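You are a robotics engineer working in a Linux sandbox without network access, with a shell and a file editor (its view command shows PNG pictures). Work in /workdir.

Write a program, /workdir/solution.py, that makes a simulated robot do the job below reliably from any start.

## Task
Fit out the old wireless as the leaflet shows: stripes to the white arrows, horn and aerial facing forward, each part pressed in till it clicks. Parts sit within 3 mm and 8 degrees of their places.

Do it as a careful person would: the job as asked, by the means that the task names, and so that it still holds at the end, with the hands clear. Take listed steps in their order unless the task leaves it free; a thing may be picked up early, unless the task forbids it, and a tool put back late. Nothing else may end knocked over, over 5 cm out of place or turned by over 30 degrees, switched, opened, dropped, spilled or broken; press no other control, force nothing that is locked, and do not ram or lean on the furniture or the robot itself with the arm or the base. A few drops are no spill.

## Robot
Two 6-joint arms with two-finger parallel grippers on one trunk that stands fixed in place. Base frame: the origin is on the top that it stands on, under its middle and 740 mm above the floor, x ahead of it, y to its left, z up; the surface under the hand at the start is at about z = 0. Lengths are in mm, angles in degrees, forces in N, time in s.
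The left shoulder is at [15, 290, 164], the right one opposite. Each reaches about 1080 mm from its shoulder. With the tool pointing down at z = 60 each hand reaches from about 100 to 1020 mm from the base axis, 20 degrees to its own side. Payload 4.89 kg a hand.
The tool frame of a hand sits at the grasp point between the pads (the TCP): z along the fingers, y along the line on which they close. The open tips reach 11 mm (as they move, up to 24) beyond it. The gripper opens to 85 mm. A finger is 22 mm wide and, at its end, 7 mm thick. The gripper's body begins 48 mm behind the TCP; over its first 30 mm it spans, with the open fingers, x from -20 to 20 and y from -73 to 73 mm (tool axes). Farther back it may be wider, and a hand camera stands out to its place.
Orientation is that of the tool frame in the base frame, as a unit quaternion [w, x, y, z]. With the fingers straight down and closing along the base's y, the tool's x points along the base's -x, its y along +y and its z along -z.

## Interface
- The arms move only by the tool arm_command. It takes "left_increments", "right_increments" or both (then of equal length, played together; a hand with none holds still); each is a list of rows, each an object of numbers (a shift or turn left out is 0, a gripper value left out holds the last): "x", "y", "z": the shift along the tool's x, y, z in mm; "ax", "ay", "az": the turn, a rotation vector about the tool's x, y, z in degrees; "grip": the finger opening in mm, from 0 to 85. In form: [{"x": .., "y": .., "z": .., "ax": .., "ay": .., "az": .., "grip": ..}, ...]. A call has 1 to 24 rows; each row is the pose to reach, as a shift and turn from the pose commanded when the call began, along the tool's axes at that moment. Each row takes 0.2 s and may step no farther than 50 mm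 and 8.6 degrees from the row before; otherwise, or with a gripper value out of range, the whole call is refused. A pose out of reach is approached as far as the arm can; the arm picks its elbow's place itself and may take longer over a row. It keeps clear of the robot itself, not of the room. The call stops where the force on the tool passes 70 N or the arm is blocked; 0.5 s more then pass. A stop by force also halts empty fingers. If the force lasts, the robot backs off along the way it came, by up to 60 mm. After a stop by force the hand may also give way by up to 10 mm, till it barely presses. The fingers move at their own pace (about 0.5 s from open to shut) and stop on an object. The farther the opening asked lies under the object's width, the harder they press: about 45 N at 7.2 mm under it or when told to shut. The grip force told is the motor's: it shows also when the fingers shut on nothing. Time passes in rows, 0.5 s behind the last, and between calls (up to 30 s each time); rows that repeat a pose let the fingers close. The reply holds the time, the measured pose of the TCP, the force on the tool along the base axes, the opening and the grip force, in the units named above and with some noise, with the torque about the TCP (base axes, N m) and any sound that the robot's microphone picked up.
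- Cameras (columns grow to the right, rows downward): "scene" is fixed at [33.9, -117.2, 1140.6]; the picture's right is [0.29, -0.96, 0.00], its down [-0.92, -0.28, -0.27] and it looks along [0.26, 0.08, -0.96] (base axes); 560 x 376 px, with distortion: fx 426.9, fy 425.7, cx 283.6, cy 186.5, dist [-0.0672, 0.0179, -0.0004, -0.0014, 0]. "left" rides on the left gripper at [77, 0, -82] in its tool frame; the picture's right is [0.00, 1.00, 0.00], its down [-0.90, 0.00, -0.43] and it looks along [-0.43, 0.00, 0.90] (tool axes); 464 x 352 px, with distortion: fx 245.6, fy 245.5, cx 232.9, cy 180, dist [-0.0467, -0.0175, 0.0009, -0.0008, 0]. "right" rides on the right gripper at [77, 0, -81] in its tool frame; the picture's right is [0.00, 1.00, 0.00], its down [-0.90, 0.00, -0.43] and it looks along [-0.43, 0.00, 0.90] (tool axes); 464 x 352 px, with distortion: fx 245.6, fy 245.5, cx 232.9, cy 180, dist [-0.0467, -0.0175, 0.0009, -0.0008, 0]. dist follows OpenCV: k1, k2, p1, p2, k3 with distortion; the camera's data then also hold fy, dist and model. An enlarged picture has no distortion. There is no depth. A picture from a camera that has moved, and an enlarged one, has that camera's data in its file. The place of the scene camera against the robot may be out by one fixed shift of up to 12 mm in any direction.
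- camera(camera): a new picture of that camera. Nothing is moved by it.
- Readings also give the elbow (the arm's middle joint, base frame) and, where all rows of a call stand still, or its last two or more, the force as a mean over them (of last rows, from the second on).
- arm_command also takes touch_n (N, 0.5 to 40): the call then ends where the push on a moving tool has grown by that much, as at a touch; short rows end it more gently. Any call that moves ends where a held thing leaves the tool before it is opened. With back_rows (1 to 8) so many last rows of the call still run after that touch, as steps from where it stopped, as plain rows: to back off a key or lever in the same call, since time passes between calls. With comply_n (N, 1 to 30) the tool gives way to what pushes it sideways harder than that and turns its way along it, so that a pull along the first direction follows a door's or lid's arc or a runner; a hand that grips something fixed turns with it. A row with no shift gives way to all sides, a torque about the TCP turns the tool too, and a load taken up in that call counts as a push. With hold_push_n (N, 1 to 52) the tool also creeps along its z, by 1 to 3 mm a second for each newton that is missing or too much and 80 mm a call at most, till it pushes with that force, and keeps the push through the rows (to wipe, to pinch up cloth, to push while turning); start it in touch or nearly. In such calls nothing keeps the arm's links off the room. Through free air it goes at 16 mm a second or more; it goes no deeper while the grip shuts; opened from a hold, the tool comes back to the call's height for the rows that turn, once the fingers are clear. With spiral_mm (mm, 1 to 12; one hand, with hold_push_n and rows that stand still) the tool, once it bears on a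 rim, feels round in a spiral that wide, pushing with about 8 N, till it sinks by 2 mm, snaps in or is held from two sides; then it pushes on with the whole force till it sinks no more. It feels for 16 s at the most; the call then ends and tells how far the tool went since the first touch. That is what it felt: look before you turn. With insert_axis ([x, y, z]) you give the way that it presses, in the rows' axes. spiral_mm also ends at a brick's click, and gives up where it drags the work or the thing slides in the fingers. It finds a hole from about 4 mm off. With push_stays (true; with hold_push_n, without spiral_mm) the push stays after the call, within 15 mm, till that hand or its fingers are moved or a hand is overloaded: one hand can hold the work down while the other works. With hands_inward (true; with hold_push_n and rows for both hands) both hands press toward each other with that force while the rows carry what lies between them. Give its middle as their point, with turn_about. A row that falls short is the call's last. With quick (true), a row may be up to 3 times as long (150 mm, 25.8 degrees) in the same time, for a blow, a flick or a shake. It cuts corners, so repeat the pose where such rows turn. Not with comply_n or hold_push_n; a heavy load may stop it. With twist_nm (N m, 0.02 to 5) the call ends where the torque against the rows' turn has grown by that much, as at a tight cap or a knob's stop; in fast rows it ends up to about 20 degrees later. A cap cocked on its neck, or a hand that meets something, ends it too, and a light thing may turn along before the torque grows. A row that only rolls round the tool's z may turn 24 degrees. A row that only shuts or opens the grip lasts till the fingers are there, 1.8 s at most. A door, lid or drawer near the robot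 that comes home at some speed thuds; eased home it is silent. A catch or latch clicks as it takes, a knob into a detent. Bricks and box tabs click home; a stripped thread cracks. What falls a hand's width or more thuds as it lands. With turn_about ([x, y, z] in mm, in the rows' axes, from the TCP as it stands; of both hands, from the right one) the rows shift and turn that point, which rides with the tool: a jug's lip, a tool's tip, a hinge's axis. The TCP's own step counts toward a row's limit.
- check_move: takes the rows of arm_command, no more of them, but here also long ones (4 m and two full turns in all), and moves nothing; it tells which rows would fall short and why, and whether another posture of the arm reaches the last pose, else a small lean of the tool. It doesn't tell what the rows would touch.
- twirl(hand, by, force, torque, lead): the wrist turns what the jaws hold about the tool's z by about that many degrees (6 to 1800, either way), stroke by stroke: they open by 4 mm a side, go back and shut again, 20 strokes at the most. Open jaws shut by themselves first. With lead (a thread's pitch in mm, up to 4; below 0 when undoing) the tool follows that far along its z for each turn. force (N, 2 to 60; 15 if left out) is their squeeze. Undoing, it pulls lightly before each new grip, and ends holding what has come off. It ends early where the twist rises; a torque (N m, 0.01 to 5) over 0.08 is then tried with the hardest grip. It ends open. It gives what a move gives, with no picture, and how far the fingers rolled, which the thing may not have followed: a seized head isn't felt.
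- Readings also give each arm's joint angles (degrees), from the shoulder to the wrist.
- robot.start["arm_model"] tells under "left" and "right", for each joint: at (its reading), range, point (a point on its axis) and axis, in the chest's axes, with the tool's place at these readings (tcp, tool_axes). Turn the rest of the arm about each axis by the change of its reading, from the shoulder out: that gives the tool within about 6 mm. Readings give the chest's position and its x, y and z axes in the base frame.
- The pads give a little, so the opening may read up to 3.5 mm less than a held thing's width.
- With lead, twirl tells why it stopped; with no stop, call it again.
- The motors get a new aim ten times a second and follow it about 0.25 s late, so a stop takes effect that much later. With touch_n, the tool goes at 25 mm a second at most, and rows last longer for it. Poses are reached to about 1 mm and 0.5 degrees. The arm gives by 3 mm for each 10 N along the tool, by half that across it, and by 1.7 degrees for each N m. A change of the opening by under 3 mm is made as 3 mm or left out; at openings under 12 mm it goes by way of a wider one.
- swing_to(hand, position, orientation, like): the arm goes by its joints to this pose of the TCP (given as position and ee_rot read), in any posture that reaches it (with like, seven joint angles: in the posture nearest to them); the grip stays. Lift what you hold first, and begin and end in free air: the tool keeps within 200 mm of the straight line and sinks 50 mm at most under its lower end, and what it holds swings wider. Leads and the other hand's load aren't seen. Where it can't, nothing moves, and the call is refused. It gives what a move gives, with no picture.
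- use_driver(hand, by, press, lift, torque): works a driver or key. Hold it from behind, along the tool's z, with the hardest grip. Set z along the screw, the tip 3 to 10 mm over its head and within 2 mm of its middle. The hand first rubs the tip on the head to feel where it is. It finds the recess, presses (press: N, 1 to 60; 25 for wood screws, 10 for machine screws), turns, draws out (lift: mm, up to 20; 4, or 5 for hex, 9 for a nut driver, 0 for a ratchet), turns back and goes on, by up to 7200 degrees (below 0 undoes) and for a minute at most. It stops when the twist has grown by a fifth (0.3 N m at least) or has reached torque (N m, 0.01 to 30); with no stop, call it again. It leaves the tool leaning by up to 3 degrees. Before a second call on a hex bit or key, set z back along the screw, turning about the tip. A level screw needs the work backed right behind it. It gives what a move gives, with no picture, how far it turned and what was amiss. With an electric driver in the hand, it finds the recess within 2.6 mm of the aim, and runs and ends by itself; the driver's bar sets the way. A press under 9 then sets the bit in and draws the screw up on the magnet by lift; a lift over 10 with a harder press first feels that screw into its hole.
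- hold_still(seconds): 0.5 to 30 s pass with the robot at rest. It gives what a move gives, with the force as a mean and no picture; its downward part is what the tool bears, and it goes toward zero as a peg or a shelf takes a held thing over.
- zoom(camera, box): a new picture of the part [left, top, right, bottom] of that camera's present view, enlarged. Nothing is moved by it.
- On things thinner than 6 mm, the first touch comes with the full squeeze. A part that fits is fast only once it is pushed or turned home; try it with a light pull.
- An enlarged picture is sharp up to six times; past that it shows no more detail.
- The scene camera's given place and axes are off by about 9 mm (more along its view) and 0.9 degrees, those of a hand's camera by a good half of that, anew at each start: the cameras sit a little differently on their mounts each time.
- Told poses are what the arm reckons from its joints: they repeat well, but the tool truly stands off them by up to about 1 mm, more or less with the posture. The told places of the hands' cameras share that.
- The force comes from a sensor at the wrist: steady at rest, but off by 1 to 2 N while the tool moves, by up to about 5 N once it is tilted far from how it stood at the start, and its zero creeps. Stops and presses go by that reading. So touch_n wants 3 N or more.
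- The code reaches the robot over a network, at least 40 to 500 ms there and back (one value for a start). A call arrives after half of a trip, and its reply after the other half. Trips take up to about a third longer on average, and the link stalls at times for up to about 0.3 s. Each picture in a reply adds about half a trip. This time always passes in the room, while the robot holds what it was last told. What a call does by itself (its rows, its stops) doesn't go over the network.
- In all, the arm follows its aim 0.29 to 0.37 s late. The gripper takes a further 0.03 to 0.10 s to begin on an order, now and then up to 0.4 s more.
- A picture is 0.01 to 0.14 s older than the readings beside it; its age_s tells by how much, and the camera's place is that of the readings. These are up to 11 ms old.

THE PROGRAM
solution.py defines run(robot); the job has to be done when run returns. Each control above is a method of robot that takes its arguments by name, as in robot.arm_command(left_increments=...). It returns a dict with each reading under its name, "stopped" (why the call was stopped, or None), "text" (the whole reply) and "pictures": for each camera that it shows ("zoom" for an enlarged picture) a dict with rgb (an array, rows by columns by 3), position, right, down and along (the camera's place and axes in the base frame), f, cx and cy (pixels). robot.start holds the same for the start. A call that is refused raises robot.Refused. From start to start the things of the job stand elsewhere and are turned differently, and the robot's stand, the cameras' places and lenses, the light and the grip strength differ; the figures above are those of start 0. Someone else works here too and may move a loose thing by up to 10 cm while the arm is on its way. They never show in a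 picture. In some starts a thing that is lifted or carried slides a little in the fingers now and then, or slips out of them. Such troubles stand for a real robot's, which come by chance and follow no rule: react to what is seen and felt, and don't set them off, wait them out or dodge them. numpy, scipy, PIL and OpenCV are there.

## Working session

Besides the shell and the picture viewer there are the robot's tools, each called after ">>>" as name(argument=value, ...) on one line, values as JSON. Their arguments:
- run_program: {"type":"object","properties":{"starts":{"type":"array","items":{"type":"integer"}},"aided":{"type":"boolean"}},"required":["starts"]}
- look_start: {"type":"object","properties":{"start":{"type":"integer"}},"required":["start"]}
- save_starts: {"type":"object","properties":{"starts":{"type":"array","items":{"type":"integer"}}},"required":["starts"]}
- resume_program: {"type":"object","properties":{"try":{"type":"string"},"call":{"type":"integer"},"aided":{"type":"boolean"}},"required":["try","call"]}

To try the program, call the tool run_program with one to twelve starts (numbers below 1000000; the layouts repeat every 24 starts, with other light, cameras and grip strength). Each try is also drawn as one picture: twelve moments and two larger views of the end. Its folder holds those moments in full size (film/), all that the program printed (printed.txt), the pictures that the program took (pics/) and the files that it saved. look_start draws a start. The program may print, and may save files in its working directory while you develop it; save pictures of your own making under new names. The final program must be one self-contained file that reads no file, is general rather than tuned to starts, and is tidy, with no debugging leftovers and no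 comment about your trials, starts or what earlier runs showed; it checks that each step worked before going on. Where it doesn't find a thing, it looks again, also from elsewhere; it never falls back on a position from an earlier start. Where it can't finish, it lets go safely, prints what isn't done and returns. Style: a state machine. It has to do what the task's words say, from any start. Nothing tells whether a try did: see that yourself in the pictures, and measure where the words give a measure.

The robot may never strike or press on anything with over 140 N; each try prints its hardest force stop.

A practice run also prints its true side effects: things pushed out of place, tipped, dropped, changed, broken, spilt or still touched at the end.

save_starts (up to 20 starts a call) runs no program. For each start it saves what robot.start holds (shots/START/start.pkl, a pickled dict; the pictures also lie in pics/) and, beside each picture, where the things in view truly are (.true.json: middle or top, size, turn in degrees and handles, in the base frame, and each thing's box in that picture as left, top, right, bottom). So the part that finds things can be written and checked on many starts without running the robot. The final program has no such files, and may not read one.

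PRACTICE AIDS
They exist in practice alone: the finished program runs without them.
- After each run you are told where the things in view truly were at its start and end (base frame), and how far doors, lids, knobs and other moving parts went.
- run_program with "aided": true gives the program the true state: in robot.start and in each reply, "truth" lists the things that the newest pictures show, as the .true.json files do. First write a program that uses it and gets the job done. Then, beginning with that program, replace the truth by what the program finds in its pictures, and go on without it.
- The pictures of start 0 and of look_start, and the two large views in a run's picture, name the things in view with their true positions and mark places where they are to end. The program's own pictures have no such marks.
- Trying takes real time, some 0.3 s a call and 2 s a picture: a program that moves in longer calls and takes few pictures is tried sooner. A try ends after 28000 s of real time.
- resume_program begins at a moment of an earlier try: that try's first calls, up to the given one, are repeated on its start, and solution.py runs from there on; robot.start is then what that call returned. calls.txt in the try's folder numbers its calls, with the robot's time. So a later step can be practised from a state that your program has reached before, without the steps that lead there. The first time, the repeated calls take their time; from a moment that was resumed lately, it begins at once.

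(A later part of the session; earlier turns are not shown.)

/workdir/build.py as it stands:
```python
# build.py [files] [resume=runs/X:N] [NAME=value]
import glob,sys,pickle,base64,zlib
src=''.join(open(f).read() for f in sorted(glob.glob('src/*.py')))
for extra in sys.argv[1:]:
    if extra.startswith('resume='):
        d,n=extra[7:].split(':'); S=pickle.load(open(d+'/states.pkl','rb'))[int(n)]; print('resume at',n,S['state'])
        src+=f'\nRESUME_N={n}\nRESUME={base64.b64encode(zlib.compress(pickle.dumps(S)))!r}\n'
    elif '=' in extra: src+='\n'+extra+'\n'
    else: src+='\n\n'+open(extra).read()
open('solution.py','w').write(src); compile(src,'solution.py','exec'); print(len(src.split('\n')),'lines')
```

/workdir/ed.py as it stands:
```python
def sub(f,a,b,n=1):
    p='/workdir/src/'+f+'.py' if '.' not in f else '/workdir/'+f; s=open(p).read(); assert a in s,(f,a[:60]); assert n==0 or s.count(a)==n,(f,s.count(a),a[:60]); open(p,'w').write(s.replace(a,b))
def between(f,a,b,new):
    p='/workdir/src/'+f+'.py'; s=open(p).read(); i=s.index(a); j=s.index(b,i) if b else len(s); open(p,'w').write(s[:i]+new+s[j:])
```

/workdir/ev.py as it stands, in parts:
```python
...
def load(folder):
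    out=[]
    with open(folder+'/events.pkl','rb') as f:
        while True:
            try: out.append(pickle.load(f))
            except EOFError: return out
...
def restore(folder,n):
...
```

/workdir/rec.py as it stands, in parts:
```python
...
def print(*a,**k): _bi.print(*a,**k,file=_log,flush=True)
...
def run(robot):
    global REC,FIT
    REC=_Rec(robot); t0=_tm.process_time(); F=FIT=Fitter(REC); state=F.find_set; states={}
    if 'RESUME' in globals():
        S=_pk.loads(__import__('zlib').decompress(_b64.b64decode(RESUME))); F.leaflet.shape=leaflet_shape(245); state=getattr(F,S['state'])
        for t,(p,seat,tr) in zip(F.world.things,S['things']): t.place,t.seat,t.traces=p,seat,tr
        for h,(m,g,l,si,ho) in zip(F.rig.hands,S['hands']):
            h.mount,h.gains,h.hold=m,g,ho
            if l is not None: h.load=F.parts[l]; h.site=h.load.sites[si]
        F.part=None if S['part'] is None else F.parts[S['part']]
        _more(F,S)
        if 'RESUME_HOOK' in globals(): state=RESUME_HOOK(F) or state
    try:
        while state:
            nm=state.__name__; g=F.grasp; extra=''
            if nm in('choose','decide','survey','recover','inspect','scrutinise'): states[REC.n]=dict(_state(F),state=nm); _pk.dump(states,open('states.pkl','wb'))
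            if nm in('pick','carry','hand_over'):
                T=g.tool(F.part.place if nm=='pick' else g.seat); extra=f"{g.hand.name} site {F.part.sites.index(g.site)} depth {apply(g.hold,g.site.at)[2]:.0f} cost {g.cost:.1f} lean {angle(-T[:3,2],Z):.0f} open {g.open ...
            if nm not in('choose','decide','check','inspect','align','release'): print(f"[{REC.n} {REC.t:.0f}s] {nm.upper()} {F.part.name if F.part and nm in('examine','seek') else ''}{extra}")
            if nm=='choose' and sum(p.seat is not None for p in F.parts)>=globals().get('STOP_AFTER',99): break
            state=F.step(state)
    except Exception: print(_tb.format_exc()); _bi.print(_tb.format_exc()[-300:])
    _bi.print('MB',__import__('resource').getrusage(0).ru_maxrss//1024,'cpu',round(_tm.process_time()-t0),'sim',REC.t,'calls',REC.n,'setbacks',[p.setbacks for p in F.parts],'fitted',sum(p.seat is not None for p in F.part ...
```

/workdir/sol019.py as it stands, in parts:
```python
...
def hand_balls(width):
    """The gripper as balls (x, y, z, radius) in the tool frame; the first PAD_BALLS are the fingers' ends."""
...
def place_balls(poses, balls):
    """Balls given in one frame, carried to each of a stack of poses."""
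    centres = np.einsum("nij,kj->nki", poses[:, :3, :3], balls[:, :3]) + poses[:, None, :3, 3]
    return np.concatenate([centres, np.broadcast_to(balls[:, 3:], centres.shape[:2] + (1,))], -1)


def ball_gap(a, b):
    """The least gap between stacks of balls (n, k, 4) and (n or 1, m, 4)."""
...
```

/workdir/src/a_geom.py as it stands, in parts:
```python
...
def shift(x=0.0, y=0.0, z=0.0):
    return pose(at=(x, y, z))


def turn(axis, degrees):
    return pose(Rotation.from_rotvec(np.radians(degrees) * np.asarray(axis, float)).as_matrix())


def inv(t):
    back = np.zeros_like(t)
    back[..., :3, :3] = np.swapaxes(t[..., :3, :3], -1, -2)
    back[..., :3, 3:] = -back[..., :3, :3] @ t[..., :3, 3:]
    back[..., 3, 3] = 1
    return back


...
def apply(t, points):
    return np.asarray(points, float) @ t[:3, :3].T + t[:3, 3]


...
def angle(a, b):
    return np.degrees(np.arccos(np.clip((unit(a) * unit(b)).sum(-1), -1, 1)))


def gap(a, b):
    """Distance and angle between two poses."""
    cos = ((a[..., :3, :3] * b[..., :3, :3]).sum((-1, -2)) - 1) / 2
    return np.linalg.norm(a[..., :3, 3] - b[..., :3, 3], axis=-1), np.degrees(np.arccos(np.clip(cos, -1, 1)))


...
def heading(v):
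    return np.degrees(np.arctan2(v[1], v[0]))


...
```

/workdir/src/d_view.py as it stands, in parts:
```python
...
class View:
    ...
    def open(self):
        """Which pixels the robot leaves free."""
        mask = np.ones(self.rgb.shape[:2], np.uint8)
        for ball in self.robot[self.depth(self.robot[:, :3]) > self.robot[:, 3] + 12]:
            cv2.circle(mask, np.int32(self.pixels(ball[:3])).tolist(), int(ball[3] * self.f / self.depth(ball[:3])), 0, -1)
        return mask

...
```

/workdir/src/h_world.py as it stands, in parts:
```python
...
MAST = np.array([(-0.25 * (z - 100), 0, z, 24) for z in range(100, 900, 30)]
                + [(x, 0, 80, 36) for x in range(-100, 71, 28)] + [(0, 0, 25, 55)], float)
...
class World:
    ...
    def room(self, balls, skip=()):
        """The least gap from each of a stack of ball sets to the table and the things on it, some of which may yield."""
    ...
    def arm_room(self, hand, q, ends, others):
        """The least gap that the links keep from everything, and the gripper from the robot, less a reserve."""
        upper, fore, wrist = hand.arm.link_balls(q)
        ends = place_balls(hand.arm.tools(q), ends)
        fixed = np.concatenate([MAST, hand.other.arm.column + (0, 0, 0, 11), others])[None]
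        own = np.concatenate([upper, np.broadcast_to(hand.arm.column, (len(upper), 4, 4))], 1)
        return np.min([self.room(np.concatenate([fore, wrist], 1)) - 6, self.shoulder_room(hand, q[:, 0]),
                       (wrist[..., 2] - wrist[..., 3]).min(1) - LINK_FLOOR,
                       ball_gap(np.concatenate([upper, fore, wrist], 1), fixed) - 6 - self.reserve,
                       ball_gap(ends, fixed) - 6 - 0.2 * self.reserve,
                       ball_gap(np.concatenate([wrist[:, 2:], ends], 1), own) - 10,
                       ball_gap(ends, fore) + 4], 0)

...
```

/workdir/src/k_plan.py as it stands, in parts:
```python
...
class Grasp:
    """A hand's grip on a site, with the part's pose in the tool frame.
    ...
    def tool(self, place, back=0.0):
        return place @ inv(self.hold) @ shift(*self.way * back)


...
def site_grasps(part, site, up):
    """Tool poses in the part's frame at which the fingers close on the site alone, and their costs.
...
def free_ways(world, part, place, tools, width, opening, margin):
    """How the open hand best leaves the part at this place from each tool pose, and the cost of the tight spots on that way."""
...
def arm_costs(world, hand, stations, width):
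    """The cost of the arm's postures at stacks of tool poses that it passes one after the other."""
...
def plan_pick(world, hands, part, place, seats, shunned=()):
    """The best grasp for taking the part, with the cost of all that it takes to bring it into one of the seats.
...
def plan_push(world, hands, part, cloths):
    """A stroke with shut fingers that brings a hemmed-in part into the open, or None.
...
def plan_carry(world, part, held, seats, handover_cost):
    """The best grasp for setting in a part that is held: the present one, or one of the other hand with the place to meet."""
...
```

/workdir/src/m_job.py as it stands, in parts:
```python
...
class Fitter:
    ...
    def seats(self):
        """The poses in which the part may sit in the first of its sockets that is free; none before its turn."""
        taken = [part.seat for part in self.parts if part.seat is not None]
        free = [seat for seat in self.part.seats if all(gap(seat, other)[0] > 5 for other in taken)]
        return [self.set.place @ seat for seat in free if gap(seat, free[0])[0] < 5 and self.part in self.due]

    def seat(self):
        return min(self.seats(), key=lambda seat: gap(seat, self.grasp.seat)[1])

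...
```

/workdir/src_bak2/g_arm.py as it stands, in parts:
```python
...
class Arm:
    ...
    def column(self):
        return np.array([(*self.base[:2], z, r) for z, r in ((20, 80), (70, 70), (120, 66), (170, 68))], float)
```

```bash
cd /workdir && export OMP_NUM_THREADS=1 OPENBLAS_NUM_THREADS=1 && cat > x1.py <<'E'
from ed import *
sub('h_world','''        fixed = np.concatenate([MAST, hand.other.arm.column + (0, 0, 0, 11), others])[None]
''','''        column = hand.other.arm.column + (0, 0, 0, 11)
        fixed = np.concatenate([MAST, column, others])[None]
''')
sub('h_world','''                       ball_gap(ends, fixed) - 6 - 0.2 * self.reserve,
''','''                       ball_gap(ends, fixed) - 6 - 0.2 * self.reserve,
                       ball_gap(ends, column[None]) - 12 - 0.4 * self.reserve,
''')
E
python x1.py; cat ev.py; cat src/c_parts.py; cat src/c_models.py
```

```text
# events of a run: load(folder) -> list; views(e) rebuilds View objects; show(folder, [n...])
from dev import *
_C={}
def load(folder):
    out=[]
    with open(folder+'/events.pkl','rb') as f:
        while True:
            try: out.append(pickle.load(f))
            except EOFError: return out
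def getcalls(folder):
    if folder not in _C: _C[folder]=calls(folder)
    return _C[folder]
def base(folder):
    for l in open(folder+'/solution.py'):
        if l.startswith('RESUME_N='): return int(l[9:]) if getcalls(folder)[0][2].get('time_s',0)>1 else 0
    return 0
def evviews(folder,e):
    C=getcalls(folder); out=[]; b=base(folder)
    for d in e['views']:
        p=decode(list(C[d['n']-b][2]['pictures'].values())[0]); v=View(p,NS(name=d['hand'],mount=np.eye(4),gains=d['gains']),d['robot']); v.place=d['place']; v.eye=v.place[:3,3]; v.n=d['n']; out.append(v)
    return out
PARTS={p.name:p for p in list_parts()}
SHAPES={**{n:p.shape for n,p in PARTS.items()},**{b.name:b.shape for b in list_boards()},'set':set_shape(),'leaflet':leaflet_shape(245)}
def others(e): return [(SHAPES[n],p) for n,p in e['others']]
def truth(folder,n,kind,near):
    C=getcalls(folder); k=n-base(folder)
    while k>=0 and not C[k][2].get('truth'): k-=1
    T=[t for t in C[k][2].get('truth',[]) if kind in t['name'] and 'board' not in t['name'] and 'centre' in t]
    return min(T,key=lambda t:np.linalg.norm(near-t['centre'])) if T else None
def show(folder,ns,out='o.png',size=320,cols=4,which='after'):
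    ims=[]
    for e in load(folder):
        if e['n'] in ns and (e['name']!='stripe'):
            for v in evviews(folder,e):
                im=draw(v,[(PARTS[e['part']].shape,e[which])],2,size,blockers=others(e)); cv2.putText(im,f"{e['n']} {v.hand.name[0]} q{e['q']:.2f}",(3,14),0,.5,(255,255,0),1); ims.append(im)
    sheet(ims,out,cols)
def sheet(ims,out='o.png',cols=4):
    while len(ims)%cols: ims.append(0*ims[0])
    cv2.imwrite(out,np.vstack([np.hstack(ims[i:i+cols]) for i in range(0,len(ims),cols)])[...,::-1])
def restore(folder,n):
    from offline import Fake
    st=int(folder.split('start')[1]); S=pickle.load(open(folder+'/states.pkl','rb'))[n]; C=getcalls(folder); robot=Fake(st%24 if st%24<12 else 0)
    robot.start=dict(C[0][2]); k=n-base(folder)
    while 'left_position' not in C[k][2]: k-=1
    robot.r=dict(C[k][2]); robot.r['pictures']={}
    if 'arm_model' not in robot.start: robot.start['arm_model']=pickle.load(open('shots/0/start.pkl','rb'))['arm_model']
    for h in robot.h.values(): h.read(robot.r)
    F=Fitter(robot); F.rig.read(robot.r); F.leaflet.shape=leaflet_shape(245)
    for t,(p,seat,tr) in zip(F.world.things,S['things']): t.place,t.seat,t.traces=p,seat,tr
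    for h,(m,g,l,si,ho) in zip(F.rig.hands,S['hands']):
        h.mount,h.gains,h.hold=m,g,ho
        if l is not None: h.load=F.parts[l]; h.site=h.load.sites[si]
    if S.get('cloth_at') is not None: F.cloths.shape=Heap(S['cloth_at'].astype(float),5.0)
    for p,k in zip(F.parts,S.get('doubt',[])): p.doubt=k
    F.part=None if S['part'] is None else F.parts[S['part']]
    return F
def runviews(f,ks):
    """View objects for the picture calls among ks (unaided by later corrections)."""
    C=getcalls(f); B=base(f); S=pickle.load(open(f+'/states.pkl','rb')); s=S[max(S)]; st=dict(C[0][2]); st.setdefault('arm_model',pickle.load(open('shots/0/start.pkl','rb'))['arm_model'])
    H={n:Hand(n,st) for n in('left','right')}; out=[]; ks=set(ks)
    for h,x in zip(H.values(),s['hands']): h.mount,h.gains=x[0],x[1]
    for k,(n,kw,r) in enumerate(C):
        if 'left_ee_rot' in r:
            for h in H.values(): h.read(r)
        if n in('zoom','camera') and k+B in ks and kw['camera'] in H:
            v=View(decode(list(r['pictures'].values())[0]),H[kw['camera']],np.concatenate([h.balls(ends=hand_balls(h.width)+(0,0,0,1.5)) for h in H.values()]+[MAST])); v.n=k+B; v.raw=decode(list(r['pictures'].values())[0])['rgb']; v.kind=n; out.append(v)
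    return out
def crops(views,P,radius=40,size=200,cols=6,most=24):
    ims=[]
    for v in views:
        px=v.pixels(P)
        if v.shows(px,15) and v.depth(P)>0:
            R=max(int(radius*v.f/v.depth(P)),4); im=cv2.resize(cv2.getRectSubPix(v.rgb.astype(np.uint8) if hasattr(v,'rgb') else v.raw,(2*R,2*R),tuple(map(float,px))),(size,size),interpolation=cv2.INTER_CUBIC); cv2.putText(im,f'{v.n} {R}',(3,14),0,.5,(255,255,0),1); ims.append(im)
    sheet(ims[:most],'o.png',cols)
if __name__=='__main__': show('runs/'+sys.argv[1],list(map(int,sys.argv[2:])))

UNKNOWN = 180


class Thing:
    """Something on the table; its place is None while it is not known."""

    def __init__(self, name, shape, place=None, opaque=True):
        self.name, self.shape, self.place, self.opaque, self.holes = name, shape, place, opaque, []

    @property
    def middle(self):
        return apply(self.place, self.shape.middle)


class Site:
    """Where a part may be gripped: across its axis if it is round, else along it; only a firm site can press the part home.

    Any grip on it has its cost, and pressing by it the toll besides."""

    def __init__(self, at, axis, width, round=True, firm=True, cost=0.0, toll=0.0):
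        self.at, self.axis, self.width, self.round = np.array(at, float), unit(axis), width, round
        self.firm, self.cost, self.toll = firm, cost, toll


class Part(Thing):
    """A part with its seats in the set's frame, the length of its way into them and its grip sites.

    It is looked for by its keys, patches of one colour (colour, middle, radius),
    and rests with one of the directions ups of its own frame pointing up.
    A large part's round ends are frames about whose z a wrong fit may be turned.
    A valve's outline doesn't tell its front: doubt is the angle by which that may be off."""

    def __init__(self, kind, name, shape, keys, ups, seats, plunge, sites, round_ends=()):
        super().__init__(name, shape)
        self.round_ends = round_ends
        self.kind, self.keys, self.ups, self.seats, self.plunge, self.sites = kind, keys, ups, seats, plunge, sites
        self.step = name if kind == "valve" else kind
        self.balls, self.seat, self.traces, self.setbacks = shape.balls(), None, [], 0
        self.doubt = UNKNOWN if kind == "valve" else 0

    def unsettle(self):
        """Notes that the part may have been rolled a little."""
        self.doubt = max(self.doubt, 15 * (self.kind == "valve"))

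    def lose(self):
        """Forgets the part's place, but for a trace at which to begin looking."""
        self.traces.append(self.middle)
        self.place = None


def list_parts():
    """The parts in the leaflet's order."""
    def valve(name, shape, bulb, xs):
        sites = [Site((0, 0, 69), Z, 34.6), Site((0, 0, 60), Z, 33.6, firm=False, cost=0.3), Site((0, 0, 24), Z, 26, firm=False),
                 Site((0, 0, 42), Z, 30, firm=False, cost=1.0)]
        return Part("valve", name, shape, [("brown", (0, 0, 24), 11), (bulb, (0, 0, 66), 15)], (X, Z), [shift(x, 58, -11) for x in xs], 25, sites)

    def coil(colour, radius, x):
        centre = (0, 0, 26 + radius)
        sites = [Site((0, 0, 9 + 2 * radius), Y, 15.2, round=False), Site(centre, Y, 2 * radius, cost=0.6),
                 Site((0, 0, 17), X, 32, round=False, firm=False)]
        return Part("coil", colour + " coil", coil_shape(colour, radius), [(colour, centre, 0.8 * radius)], (Y, Z, X),
                    [shift(x, 0, -12) @ turn(Z, a) for a in (0, 180)], 12, sites)

    def knob(name, radius, xs):
        flats = [Site((0, 0, 14), way, 1.58 * radius, round=False) for way in slant(range(15, 180, 30), 90)]
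        return Part("knob", name, knob_shape(radius), [("red", (0, -0.4 * radius, 22), 4), ("cream", (0, 0, 19), 0.8 * radius)], (Z, *slant(range(0, 360, 60), 28)),
                    [shift(x, -58, 0.5) for x in xs], 11.5, flats)

    chrome = valve_shape("steel")
    horn_sites = [Site((0, 0, 32), Z, 32), Site((0, 30, 84), (0, 0.55, 0.83), 18, toll=2.5), Site((0, 37, 104), Z, 21, toll=2.5)]
    aerial_sites = [Site((0, 0, 170), Y, 10, round=False), Site((0, 0, 36), Z, 22, cost=0.5)]
    return [*(valve("radio valve", chrome, "steel", (-78, -26, 26)) for _ in range(3)),
            valve("output valve", valve_shape("blue"), "blue", (78,)),
            coil("red", 24, -90), coil("yellow", 28, 0), coil("green", 32, 90),
            knob("large knob", 22, (0,)), knob("small knob", 16, (-100, 100)), knob("small knob", 16, (-100, 100)),
            Part("horn", "horn", horn_shape(), [("black", (0, 0, 32), 13), ("brass", (0, -10, 125), 32)], (Y, X, -X, Z, X + Y, Y - X),
                 [shift(-137.5, 58, 2)], 20, horn_sites, [np.eye(4), BELL]),
            Part("aerial", "aerial", aerial_shape(), [("red", (0, 0, 140), 36), ("cream", (0, 0, 35), 13)], (Z, Y), [shift(137.5, 58, 2)], 20, aerial_sites, [np.eye(4)])]


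def list_boards():
    """The two boards, each with the holes (kind of part, place of its foot) in which parts may stand."""
    valves = Thing("valve board", board_shape([(0, 25, 65, 20, 26), (0, 100, 65, 20, 26), (50, -85, 20, 20, 36)]))
    valves.holes = [("valve", (x, y, 15.5)) for x in (-40, 40) for y in (25, 100)] + [("horn", (50, -85, 16))]
    coils = Thing("coil board", board_shape([(0, 0, 115, 14, 26), (0, 100, 20, 20, 36)]))
    coils.holes = [("coil", (x, 0, 14)) for x in (-75, 0, 75)] + [("aerial", (0, 100, 16))]
    return [valves, coils]


# ---------------------------------------------------------------- the things of the job
# A part's frame has its origin at the foot, z up as it is fitted and its front (the stripe) toward -y.
# The set's frame lies in its top, x along it and the front toward -y.

# For each material: log red/green, log green/blue and log brightness, their spreads, and how common it is.
PALETTE = {"other": (0.1, 0.1, 4.8, 0.45, 0.45, 0.6, 6), "brown": (0.24, 0.14, 4.42, 0.075, 0.07, 0.22, 3),
           "blue": (-0.32, -0.55, 4.9, 0.10, 0.11, 0.3, 1), "red": (0.72, 0.04, 4.62, 0.17, 0.11, 0.25, 2),
           "yellow": (0.11, 0.88, 5.02, 0.06, 0.14, 0.2, 1), "green": (-0.5, 0.31, 4.78, 0.11, 0.09, 0.25, 1),
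           "brass": (0.21, 0.70, 4.72, 0.09, 0.20, 0.33, 2), "black": (0.0, 0.0, 4.3, 0.055, 0.06, 0.27, 8),
           "cream": (-0.02, 0.085, 5.32, 0.055, 0.05, 0.22, 6), "steel": (0.0, 0.0, 4.98, 0.07, 0.08, 0.32, 5),
           "wood": (0.1, 0.21, 5.15, 0.05, 0.05, 0.25, 6), "board": (0.03, 0.16, 5.13, 0.045, 0.045, 0.22, 12),
           "table": (0.32, 0.38, 4.78, 0.06, 0.085, 0.28, 20)}
COLOURS = [*PALETTE, "wire"]
SHADED = np.array([COLOURS.index({"cream": "board", "brown": "black"}.get(colour, "other")) for colour in COLOURS])
SET_TOP = 72.0
BELL = shift(0, 22, 122.5) @ turn(X, 84.5)


def valve_shape(bulb):
    return Shape([lathe("brown", [(0, 11), (12.2, 11), (13, 12), (13, 37), (11.9, 37.01)]),
                  lathe(bulb, [(11.9, 37), (14.3, 49), (16.8, 61), (17.4, 70), (15.5, 80), (10, 87.5), (2.5, 90.5), (1.3, 95), (0, 95)]),
                  rod("other", 8.5, 0, 11, sides=12)], unseen=1)


def coil_shape(colour, radius):
    rim = radius - 0.3
    ring = lathe(colour, [(12.3, -7.6), (rim, -7.6), (rim, 7.6), (12.3, 7.6), (12.3, -7.6)], shift(z=26 + radius) @ turn(X, 90))
    pins = [rod("steel", 2, 0, 12, shift(x), 10) for x in (-9.5, 9.5)]
    return Shape([ring, block("brown", (-15.7, 15.7), (-8, 8), (12, 26.7)), *pins])


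def knob_shape(radius):
    top = 0.8 * radius
    body = lathe("cream", [(0, 0), (radius, 0), (radius, 3), (top + 0.4, 3.5), (top, 22), (0, 22)])
    return Shape([body, block("red", (-1.3, 1.3), (-top + 0.3, 0), (22, 22.3))])


def horn_shape():
    neck = [(0, 44, 5), (9.5, 62.5, 6.5), (28, 80.5, 8.6), (37.5, 100, 10.2), (34, 116, 11.8), (22, 122.5, 13)]
    bell = [(13.3, 0), (16.9, 15), (22.6, 28), (30.3, 38), (42, 45), (30, 38.01)]
    return Shape([rod("steel", 4, 0, 20, sides=16), lathe("black", [(0, 20), (16, 20), (16, 42.5), (14.5, 44), (0, 44)]),
                  tube("brass", neck), lathe("brass", bell, BELL)])


def aerial_shape():
    return Shape([rod("steel", 4, 0, 20, sides=16), lathe("cream", [(0, 20), (11, 20), (11, 48.5), (9.5, 50), (0, 50)]),
                  block("wood", (-4, 4), (-4, 4), (50, 188)), block("wood", (-48, 48), (-4, 4), (136, 144)),
                  *[block("wire", (-26, 26), (-5, 5), (19.5, 32), shift(z=140) @ turn(Y, a)) for a in (45, 135, 225, 315)]])


def set_shape():
    cups = [lathe("other", [(17, 0), (17, 14), (13.7, 14), (13.7, 0)], shift(x, 58)) for x in (-78, -26, 26, 78)]
    posts = [rod("other", 11, 0, 22, shift(x, 58)) for x in (-137.5, 137.5)]
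    spindles = [rod("other", 3, 0, 12, shift(x, -58), 10) for x in (-100, 0, 100)]
    return Shape([block("other", (-162, 162), (-91, 91), (-SET_TOP, 0)),
                  block("other", (-168, 168), (-97, 97), (-SET_TOP, -60)), *cups, *posts, *spindles], 1.5)


def board_shape(blocks):
    return Shape([block("board", (-115, 115), (-140, 140), (0, 12))]
                 + [block("wood", (x - a, x + a), (y - b, y + b), (12, top)) for x, y, a, b, top in blocks], 1.0)


def leaflet_shape(half_width):
    """The room that the sloping leaflet takes up at the table's far side."""
    return Shape([block("other", (0, 312), (-half_width, half_width), (-160, 0), shift(492) @ turn(Y, -60.5))], 5.0)


def unseen_shape(top):
    """The room in which parts may stand that have not been found yet."""
    return Shape([block("other", (150, 520), (-560, 560), (0, top))], 8.0)


def set_marks():
    """The flat marks on the set's top: x, y, half length, half width, angle."""
    marks = [(x, 35.25, 3.4, 3.2, 0) for x in (-78, -26, 26, 78)]
    for x, r in ((-100, 20), (0, 26), (100, 20)):
        marks += [(x + r * np.sin(np.radians(a)), r * np.cos(np.radians(a)) - 58, 2.4, 0.7, 90 - a) for a in np.linspace(-135, 135, 11)]
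        marks.append((x, -60.65 - r, 3.4, 3.2, 0))
    for x in (-90, 0, 90):
        marks += [(x, y, 21.3, 2.2, 0) for y in (-11.5, 11.5)] + [(x + side, 0, 4.2, 4.2, 0) for side in (-9.5, 9.5)]
    return np.array(marks, float)


MARKS = set_marks()
```

```bash
cd /workdir && cat src/l_sight.py; tail -5 t66.py; ls runs/021_start20 | head -20
```

```text
# ---------------------------------------------------------------- looking at the parts

SURE, PROBABLE, LIKELY = 0.42, 0.33, 0.2
CLEAR_STRIPE = 0.5
CELLS = [np.array([x, side * y, 25.0]) for side in (1, -1) for x, y in ((240, 240), (440, 220), (440, 430), (240, 430))]
FAR_CELLS = [np.array([x, y, 25.0]) for x, y in ((560, 330), (540, 60), (330, 0), (200, 0), (540, -330))]
SLIPS = np.array([shift(x, 0, z) @ turn(Y, a) for x in (-10, -5, 0, 5, 10) for z in (-6, 0, 6, 12) for a in range(-90, 91, 6)])


def from_side(direction, target):
    """Rates camera poses by how squarely they look at a side of the target that faces in this direction."""
    return lambda cameras: 3 * unit(cameras[:, :3, 3] - target) @ direction


class Sight:
    """Finds the things on the table and follows them, in the hand too."""

    def __init__(self, rig, wireless, cloths):
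        self.rig, self.world, self.set, self.cloths = rig, rig.world, wireless, cloths
        self.close_views, self.fitted, self.fitted_shape = [], [], None

    def free_hands(self):
        return [hand for hand in self.rig.hands if not hand.load]

    def sweep(self, cells, passes=2, distance=380):
        """Pictures of each cell of the table from above, from another side in each pass."""
        views = [[] for _ in cells]
        for first in range(0, len(cells), 4):
            for k in range(passes):
                for cell, seen in list(zip(cells, views))[first:first + 4][::(-1) ** k]:
                    whim = slant(self.world.dice.uniform(0, 360), 8)
                    seen.append(self.rig.seek_view(self.free_hands(), cell, 150, distance, overhead(seen, cell, whim), core=100))
        return sum(views, [])

    def sweep_round(self, point):
        return self.sweep([np.array([*np.clip(point[:2], (200, -480), (600, 480)), 30.0])], 3, 340)

    def view_of(self, part, place, hands, worth):
        middle, radius = apply(place, part.shape.middle), part.shape.reach + 14
        blockers = [(shape, at) for shape, at in self.world.standing([part]) if shape.distance(apply(inv(at), middle)) < 220]
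        foot = part.shape.skin_at[np.abs(part.shape.skin_at[:, 2] - part.plunge - 7) < 7]
        probes = apply(place, np.concatenate([part.shape.skin_at[::len(part.shape.skin_at) // 10], foot[::len(foot) // 6]]))
        return self.rig.seek_view(hands, middle, radius, 190 + 0.6 * radius, worth, 0.7 * radius, probes, blockers + self.cloths.beside(part, place))

    def study(self, part, place):
        """Looks closely at a part that should lie at this place; gives where it is and how sure that is."""
        views, others, middle = [], self.world.standing([part]), apply(place, part.shape.middle)
        # The horn's bell alone makes a fair match.
        trust = 0.68 if part.kind == "horn" else 1.0

        def measure(views):
            fits = [rematch(part, place, views, others, (6, 3.5, 2, 1.5))]
            if fits[0][1] < SURE + 0.1:
                leads = search(part, views, self.world, middle[:2] - 45, middle[:2] + 45, max(middle[2] + 20, 60))[:2]
                fits += [match(part, lead, views, others, (3, 1.5)) for lead, _ in leads]
            return max(((at, trust * quality * at_rest(part, at, self.world), views) for at, quality in fits), key=lambda f: f[1])

        views.append(self.view_of(part, place, self.free_hands(), overhead([], middle)))
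        views.append(self.view_of(part, place, self.free_hands(), novelty(views, middle)))
        best = measure(views)
        if LIKELY < best[1] < SURE:
            # Something may hide it from one side.
            worst = min(views, key=lambda view: agreement(part.shape, best[0], [view], others))
            away = from_side(unit((middle - worst.eye) * (1, 1, 0)) / 4, middle)
            last = self.view_of(part, place, self.free_hands(), lambda cameras: novelty(views, middle)(cameras) + away(cameras))
            best = max(best, measure([view for view in views if view is not worst] + [last]), key=lambda f: f[1])
        self.close_views = best[2]
        return surfaced(part, best[0], self.world), best[1]

    def seek_stripe(self, part, place, views, hands):
        """Adds views of a valve till its stripe is clear, and gives the place turned to it, or else to the side that can't be seen."""
        others, tried = self.world.standing([part]), []
        while True:
            place, stripe, seen = find_stripe(part.shape, place, views, others)
            part.doubt = 0 if stripe > CLEAR_STRIPE else UNKNOWN
            if not part.doubt and seen[0] > 0.6:
                return place
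            base, normals = apply(place, (0, 0, 26)), slant(AROUND - 90, 90) @ place[:3, :3].T
            wanted = 1 / (0.4 + ndimage.uniform_filter1d(seen, 25, mode="wrap")) + 3 * (stripe > 0.35) * (AROUND == 0)
            wanted *= (normals[:, 2] > -0.35) * np.all([angle(normals, normal) > 40 for normal in tried], 0)
            if len(tried) == 3 or not wanted.any():
                return place @ turn(Z, AROUND[ndimage.uniform_filter1d(seen, 45, mode="wrap").argmin()]) if part.doubt else place
            tried.append(normals[wanted.argmax()])
            views.append(self.view_of(part, place, hands, from_side(unit(tried[-1] + 0.3 * Z), base)))

    def find(self, part, views, low=TABLE[0], high=TABLE[1], top=60.0, count=6, least=0.1):
        """Places the part by the first lead from these views that is sure or that a close look bears out."""
        tested = []
        for place, quality in search(part, views, self.world, low, high, top, count):
            middle = apply(place, part.shape.middle)
            if quality < least or len(tested) == 4:
                break
            if all(np.linalg.norm(middle - other) > 25 for other in tested):
                tested.append(middle)
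                if quality < SURE + 0.16 or part.kind == "horn":
                    place, quality = self.study(part, place)
                if quality > (SURE if part.setbacks < 3 else PROBABLE):
                    part.place = place
                    return True
        return False

    def find_round(self, part, views, point, reach, least=0.1):
        """Searches the table and the set's top round a point."""
        return self.find(part, views, *np.clip((point[:2] - reach, point[:2] + reach), *TABLE), 130.0, 10, least)

    def fittings(self):
        """The fitted parts as one shape in the set's frame, or None."""
        parts = [thing for thing in self.world.things if isinstance(thing, Part) and thing.seat is not None]
        if parts != self.fitted:
            pieces = [(colour, apply(part.seat, rings)) for part in parts for colour, rings in part.shape.pieces if colour != "other"]
            self.fitted, self.fitted_shape = parts, Shape(pieces, 2.0) if parts else None
        return self.fitted_shape

    def set_in(self, view, place=None):
        """Where the set seems to stand in this view, by its marks or else by the parts on it; None if neither show."""
        place, loads = self.set.place if place is None else place, [(h.load.shape, h.tool @ h.hold) for h in self.rig.hands if h.load]
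        blockers = self.world.standing([self.set]) + loads
        seen, spots = settle_set([view], place, blockers, (6, 6, 0.7, 0.0005, 0.0005, 0.03), 3.5)
        if len(spots[0]) >= 5 or not self.fittings():
            return seen if len(spots[0]) >= 5 else None
        blockers = [(self.set.shape, place), *loads]
        seen, edges = fit(self.fittings(), place, [view], blockers, (7, 4, 2.5), (4, 4, 0.7, 0.03, 0.03, 0.7), wobbles=[0.05])
        return seen if edges * np.sqrt(agreement(self.fittings(), seen, [view], blockers)) > PROBABLE else None

    def put_set(self, place):
        self.set.place = place
        for part in self.world.things:
            if isinstance(part, Part) and part.seat is not None:
                part.place = place @ part.seat

    def follow_set(self, hand):
        """Puts the set where the hand's camera shows it; tells whether it does."""
        seen = self.set_in(self.rig.look(hand))
        if seen is not None:
            self.put_set(seen)
        return seen is not None

    def relocate_set(self):
        """Looks at the set from above, and takes its new place if it has been moved."""
        views = self.sweep([self.set.place[:3, 3]])
        guesses = [self.set.place, flat_set(search_set(views[0])[0])]
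        if self.fittings():
            places = np.array([shift(*at) @ self.set.place @ turn(Z, yaw) for at in level_grid((-108, -108), (109, 109), 0, 9.0).reshape(-1, 3) for yaw in range(-24, 25, 4)])
            guesses.append(places[cover(self.fittings(), places, views).argmax()])
        for guess in guesses:
            seen = [place for place in (self.set_in(view, guess) for view in views) if place is not None]
            if seen:
                return self.put_set(flat_set(seen[0])) if gap(seen[0], self.set.place)[0] > 4 else None
        return None

    def own_view(self, hand, part, place):
        return self.rig.look(hand, apply(place, part.shape.middle), part.shape.reach + 14)

    def side_view(self, hand, views, front=0.7):
        """A view of the hand's load by the other camera, from a new side, set right by the set's marks if it shows them."""
        part, place = hand.load, hand.tool @ hand.hold
        middle = apply(place, part.shape.middle)

        def worth(cameras):
            sights = unit(cameras[:, :3, 3] - middle)
            across = np.min([np.linalg.norm(np.cross(sights, unit(view.eye - middle)), axis=1) for view in views], 0)
            value = 3 * across + 2 * np.minimum(np.abs(sights @ hand.tool[:3, 1]), 0.75) - 1.5 * np.abs(sights @ place[:3, 2])
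            return value - front * (part.kind == "valve") * sights @ place[:3, 1]

        view = self.view_of(part, place, [hand.other], worth)
        seen = self.set_in(self.rig.look(hand.other))
        if seen is not None:
            view.correct(self.set.place @ inv(seen))
        return view

    def track(self, hand, views, caution=0.001):
        """Measures how the load sits in the hand; gives how sure that is.

        Only two views or more can tell that it has slid or swung between the fingers; each degree takes some proof."""
        part, guess, others = hand.load, hand.tool @ hand.hold, self.world.standing()
        pivot = hand.tool @ shift(*apply(hand.hold, hand.site.at))

        def refit(start, sway=(4, 0.8, 4, 4, 8, 4)):
            return match(part, start, views, others, (5, 3, 2, 1.5), sway=sway, about=pivot, wobbles=[view.wobble(hand) for view in views])

        if len(views) == 1:
            place, quality = refit(guess, (2, 0.6, 2, 2, 3, 2))
        else:
            place, quality = refit(guess)
            slips = pivot @ SLIPS @ inv(pivot) @ guess
            starts = list(slips[np.argsort(-cover(part.shape, slips, views))[:16:4]])
            if part.kind == "horn":
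                starts.append(rematch(part, place, views, others, (5, 3))[0])
            if part.kind == "coil":
                ring = shift(*part.keys[0][1])
                starts += [place @ ring @ turn(Y, swing) @ inv(ring) for swing in (-45, -30, -15, 15, 30, 45)]
            other, better = max(map(refit, starts), key=lambda f: f[1] - min(caution * gap(f[0], place)[1], 0.15))
            if better > quality + 0.04 + min(caution * gap(other, place)[1], 0.15):
                place, quality = other, better
        if quality > LIKELY:
            if part.kind == "valve" and part.doubt < UNKNOWN:
                turned, stripe, seen = find_stripe(part.shape, place, views, others, 30)
                if stripe > CLEAR_STRIPE and seen[0] > 0.2:
                    place, part.doubt = turned, 0
                elif np.roll(seen, 15)[:31].min() > 0.5:
                    part.doubt = UNKNOWN
            hand.hold = inv(hand.tool) @ place
        return quality
                elif D.min()<(22 if tag=='mast' else 30): ok.append((tag,round(D.min()),int(i),int(j),f[5:]))
import collections
d=collections.defaultdict(list)
for t,g,i,j,f in ok: d[t,i].append(g)
print({k:sorted(v)[:4] for k,v in sorted(d.items())})
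calls.pkl
calls.txt
events.pkl
film
film.png
log.txt
pics
printed.txt
solution.py
states.pkl
```

```bash
cd /workdir && export OMP_NUM_THREADS=1 OPENBLAS_NUM_THREADS=1 && cat > t67.py <<'E'
from ev import *
np.set_printoptions(precision=1,suppress=True)
f='runs/021_start20'; S=pickle.load(open(f+'/states.pkl','rb')); print([(k,v['state']) for k,v in S.items() if 680<k<800])
F=restore(f,731); p=F.parts[-1]; F.part=p; P=np.load('aer.npy'); print(P)
for h in F.rig.hands: h.load=None
for dyaw in (0,90,180,270):
    c=apply(P,p.shape.middle); p.place=shift(*c)@turn(Z,dyaw)@shift(*-c)@P; pl=p.place
    t=time.time(); b=plan_pick(F.world,F.rig.hands,p,p.place,F.seats())
    if not b: print(dyaw,None); continue
    T1=b.tool(pl); print(dyaw,b.hand.name,p.sites.index(b.site),round(b.cost,1),'lean',angle(-T1[:3,2],Z).round(),'depth',apply(b.hold,b.site.at),round(time.time()-t))
    p.place=None; g,m=plan_carry(F.world,p,Grasp(b.hand,b.site,b.hold),F.seats(),1.6)
    print('   ',g and (g.hand.name,p.sites.index(g.site),round(g.cost,1),angle(-(g.seat@inv(g.hold))[:3,2],Z).round()),m is not None)
E
python t67.py; grep -n "" runs/021_start20/log.txt | awk -F'[][]' '{split($2,a," "); if (a[1]>660 && a[1]<735) print}' | cut -c1-200 | head -50
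```

```text
[(688, 'inspect'), (689, 'decide'), (708, 'choose'), (727, 'inspect'), (728, 'decide'), (730, 'recover'), (731, 'choose')]
[[  -0.1    0.    -1.   327.8]
 [   1.     0.1   -0.1 -163.7]
 [   0.1   -1.    -0.     9.7]
 [   0.     0.     0.     1. ]]
0 None
90 None
180 None
270 None
196:   [664] track 2v q0.59  d[-0.   0.3 -0.1] r[-0.4 -0.1  2.7] 
197:[664 1255s] PRESS 
198:     [666] stop:  touch [[1.6, 1.4, 0.1]]
199:   [666] height 0.4 off [-0.2  0. ] w 35.8
200:   [666] height 0.4 off [-0.2  0. ] w 35.8
201:   [666] height 0.4 off [-0.2  0. ] w 35.8
202:     [668] heard: snap
203:   [672] check q0.68 d[ 0.1 -0.2  0.1] r[-0.4  0.2  1. ] 
204:[672 1271s] EXAMINE horn
205:   [680] study horn q0.49 at [147. 236.  40.] 
206:[680 1281s] PICK right site 0 depth 10 cost 4.0 lean 29 open 45 w 31.4
207:   [684] last look d[ 0.2  0.3 -0.8] r[ 0.1 -0.1  0.1] 
208:   [689] track 1v q0.59  d[-0.6  1.1 -0.1] r[-0.2 -0.4 -0.7] 
209:[689 1302s] CARRY right site 0 depth 9 cost 3.2 lean 60 open 37 w 33.6
210:   [693] set True [-0.6 -0.4 -0.3] -0.1
211:   [696] set False [0. 0. 0.] 0.0
212:   [702] track 2v q0.72  d[ 1.7 -1.3  0.3] r[-0.2  1.7  0.6] 
213:[702 1319s] PRESS 
214:     [704] stop:  touch [[-0.3, 2.0, -2.3]]
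215:   [704] height 21.2 off [ 0.2 -0.2] w 33.6
216:   [704] height 21.2 off [ 0.2 -0.2] w 33.6
217:     [705] stop:  it sank and bears again, or is held from two sides [[1.2, 2.8, -0.8]]
218:     [705] the right tool went since the first touch: [1.0, -0.5, -20.2]
219:     [705] heard: snap
220:   [708] check q0.76 d[-0.7  0.6  1.1] r[-1.2 -0.   1. ] 
221:[708 1334s] EXAMINE aerial
222:   [714] study aerial q0.46 at [ 430. -351.  110.] 
223:[714 1343s] PICK right site 0 depth 10 cost 0.7 lean 0 open 23 w 39.7
224:   [723] last look d[-0.2  0.5 -1. ] r[ 0.1  0.1 -0.1] 
225:   [728] track 1v q0.45  d[0.2 0.5 0.1] r[ 0.2  0.2 -0.3] 
226:[728 1384s] CARRY right site 0 depth 10 cost 0.5 lean 0 open 15 w 8.0
227:     [730] stop:  the held thing left the tool [[1.4, 0.8, -0.6]]
228:     [730] heard: thud
230:[730 1389s] RECOVER 
231:[731 1390s] SEEK aerial
```

```bash
cd /workdir && export OMP_NUM_THREADS=1 OPENBLAS_NUM_THREADS=1 && cat > t68.py <<'E'
from ev import *
np.set_printoptions(precision=1,suppress=True)
f='runs/021_start20'
F=restore(f,731); p=F.parts[-1]; F.part=p; P=np.load('aer.npy'); W=F.world
for h in F.rig.hands: h.load=None
for t in W.things:
    if t.place is not None and getattr(t,'seat',None) is None: print(t.name,t.place[:3,3],round(heading(t.place[:3,0])), t.shape.gap(t.place,place_balls(P[None],p.balls)))
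p.place=P
for site in p.sites:
    g,c=site_grasps(p,site,P[2,:3]); T=P@g; k=T[:,2,2]<-.25; T=T[k]; print(len(g),k.sum())
    r=W.room(place_balls(T,hand_balls(site.width)),[p]); print(' room',np.sort(r)[::-1][:8])
    w=free_ways(W,p,P,T,site.width,site.width+6,.6)[0]; print(' ways',np.sort(w)[:5])
    for h in F.rig.hands: print(' arm',np.sort(arm_costs(W,h,[T],site.width))[:5], np.sort(w+arm_costs(W,h,[T],site.width))[:5])
r=plan_push(W,F.rig.hands,p,F.cloths); print(r and (r[0].name,r[1][:3,3],r[2][:3,3],r[3]))
E
python t68.py; ls runs/021_start20/film | tail -3
```

```text
set [291.3 -34.   72. ] 176 [-1.2]
leaflet [   0.  -349.9    0. ] 0 [162.]
valve board [330.6 280.2  -0.1] -90 [287.1]
coil board [ 329.9 -349.9   -0.2] -90 [13.3]
cloths [0. 0. 0.] 0 [462.9]
220 0
 room []
 ways []
 arm [] []
 arm [] []
4116 1451
 room [-0.  -0.  -0.8 -0.8 -1.  -1.  -1.7 -1.7]
 ways [inf inf inf inf inf]
 arm [0.1 0.1 0.1 0.1 0.1] [inf inf inf inf inf]
 arm [0.2 0.2 0.2 0.2 0.2] [inf inf inf inf inf]
('left', array([ 241.1, -155. ,   26.7]), array([ 223. , -190.7,   26.7]), False)
09_1792s.png
10_2328s.png
11_2719s.png
```

```bash
cd /workdir && export OMP_NUM_THREADS=1 OPENBLAS_NUM_THREADS=1 && cat > t67.py <<'E'
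from ev import *
np.set_printoptions(precision=1,suppress=True)
f='runs/021_start20'
F=restore(f,731); p=F.parts[-1]; F.part=p; P=np.load('aer.npy')
for h in F.rig.hands: h.load=None
for dyaw in (0,60,120,180,240,300):
    c=apply(P,p.shape.middle); p.place=shift(520,120,c[2])@turn(Z,dyaw)@shift(*-c)@P; pl=p.place
    t=time.time(); b=plan_pick(F.world,F.rig.hands,p,p.place,F.seats())
    if not b: print(dyaw,None); continue
    T1=b.tool(pl); print(dyaw,b.hand.name,p.sites.index(b.site),round(b.cost,1),'lean',angle(-T1[:3,2],Z).round(),'depth',apply(b.hold,b.site.at),round(time.time()-t))
    p.place=None; g,m=plan_carry(F.world,p,Grasp(b.hand,b.site,b.hold),F.seats(),1.6)
    print('   ',g and (g.hand.name,p.sites.index(g.site),round(g.cost,1),angle(-(g.seat@inv(g.hold))[:3,2],Z).round()),m is not None)
E
python t67.py
```

```text
0 right 1 5.1 lean 1.0 depth [-0.   0.  19.5] 6
    ('left', 0, np.float64(0.6), np.float64(0.0)) True
60 right 1 5.1 lean 1.0 depth [ 0.   0.  19.5] 2
    ('left', 0, np.float64(0.6), np.float64(0.0)) True
120 None
180 left 1 5.3 lean 1.0 depth [-0.  -0.  19.5] 2
    ('right', 0, np.float64(0.6), np.float64(0.0)) True
240 left 1 5.1 lean 1.0 depth [ 0.  -0.  19.5] 2
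    ('right', 0, np.float64(0.6), np.float64(0.0)) True
300 left 1 5.1 lean 1.0 depth [ 0.   0.  19.5] 2
    ('right', 0, np.float64(0.6), np.float64(0.0)) True
```

View /workdir/runs/021_start20/film/11_2719s.png

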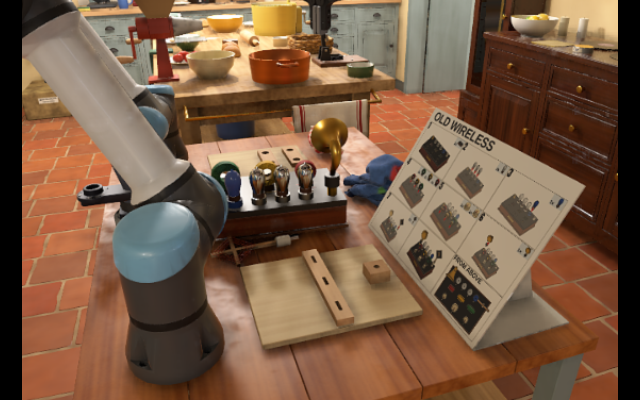

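```bash
cd /workdir && python - <<'E'
from ed import *
sub('rec.py',"if 'RESUME' in globals():","if 'RESUME' in globals() and robot.start.get('time_s',0)>1:")
E
python build.py rec.py resume=runs/021_start20:731
```

```text
resume at 731 choose
2707 lines
```

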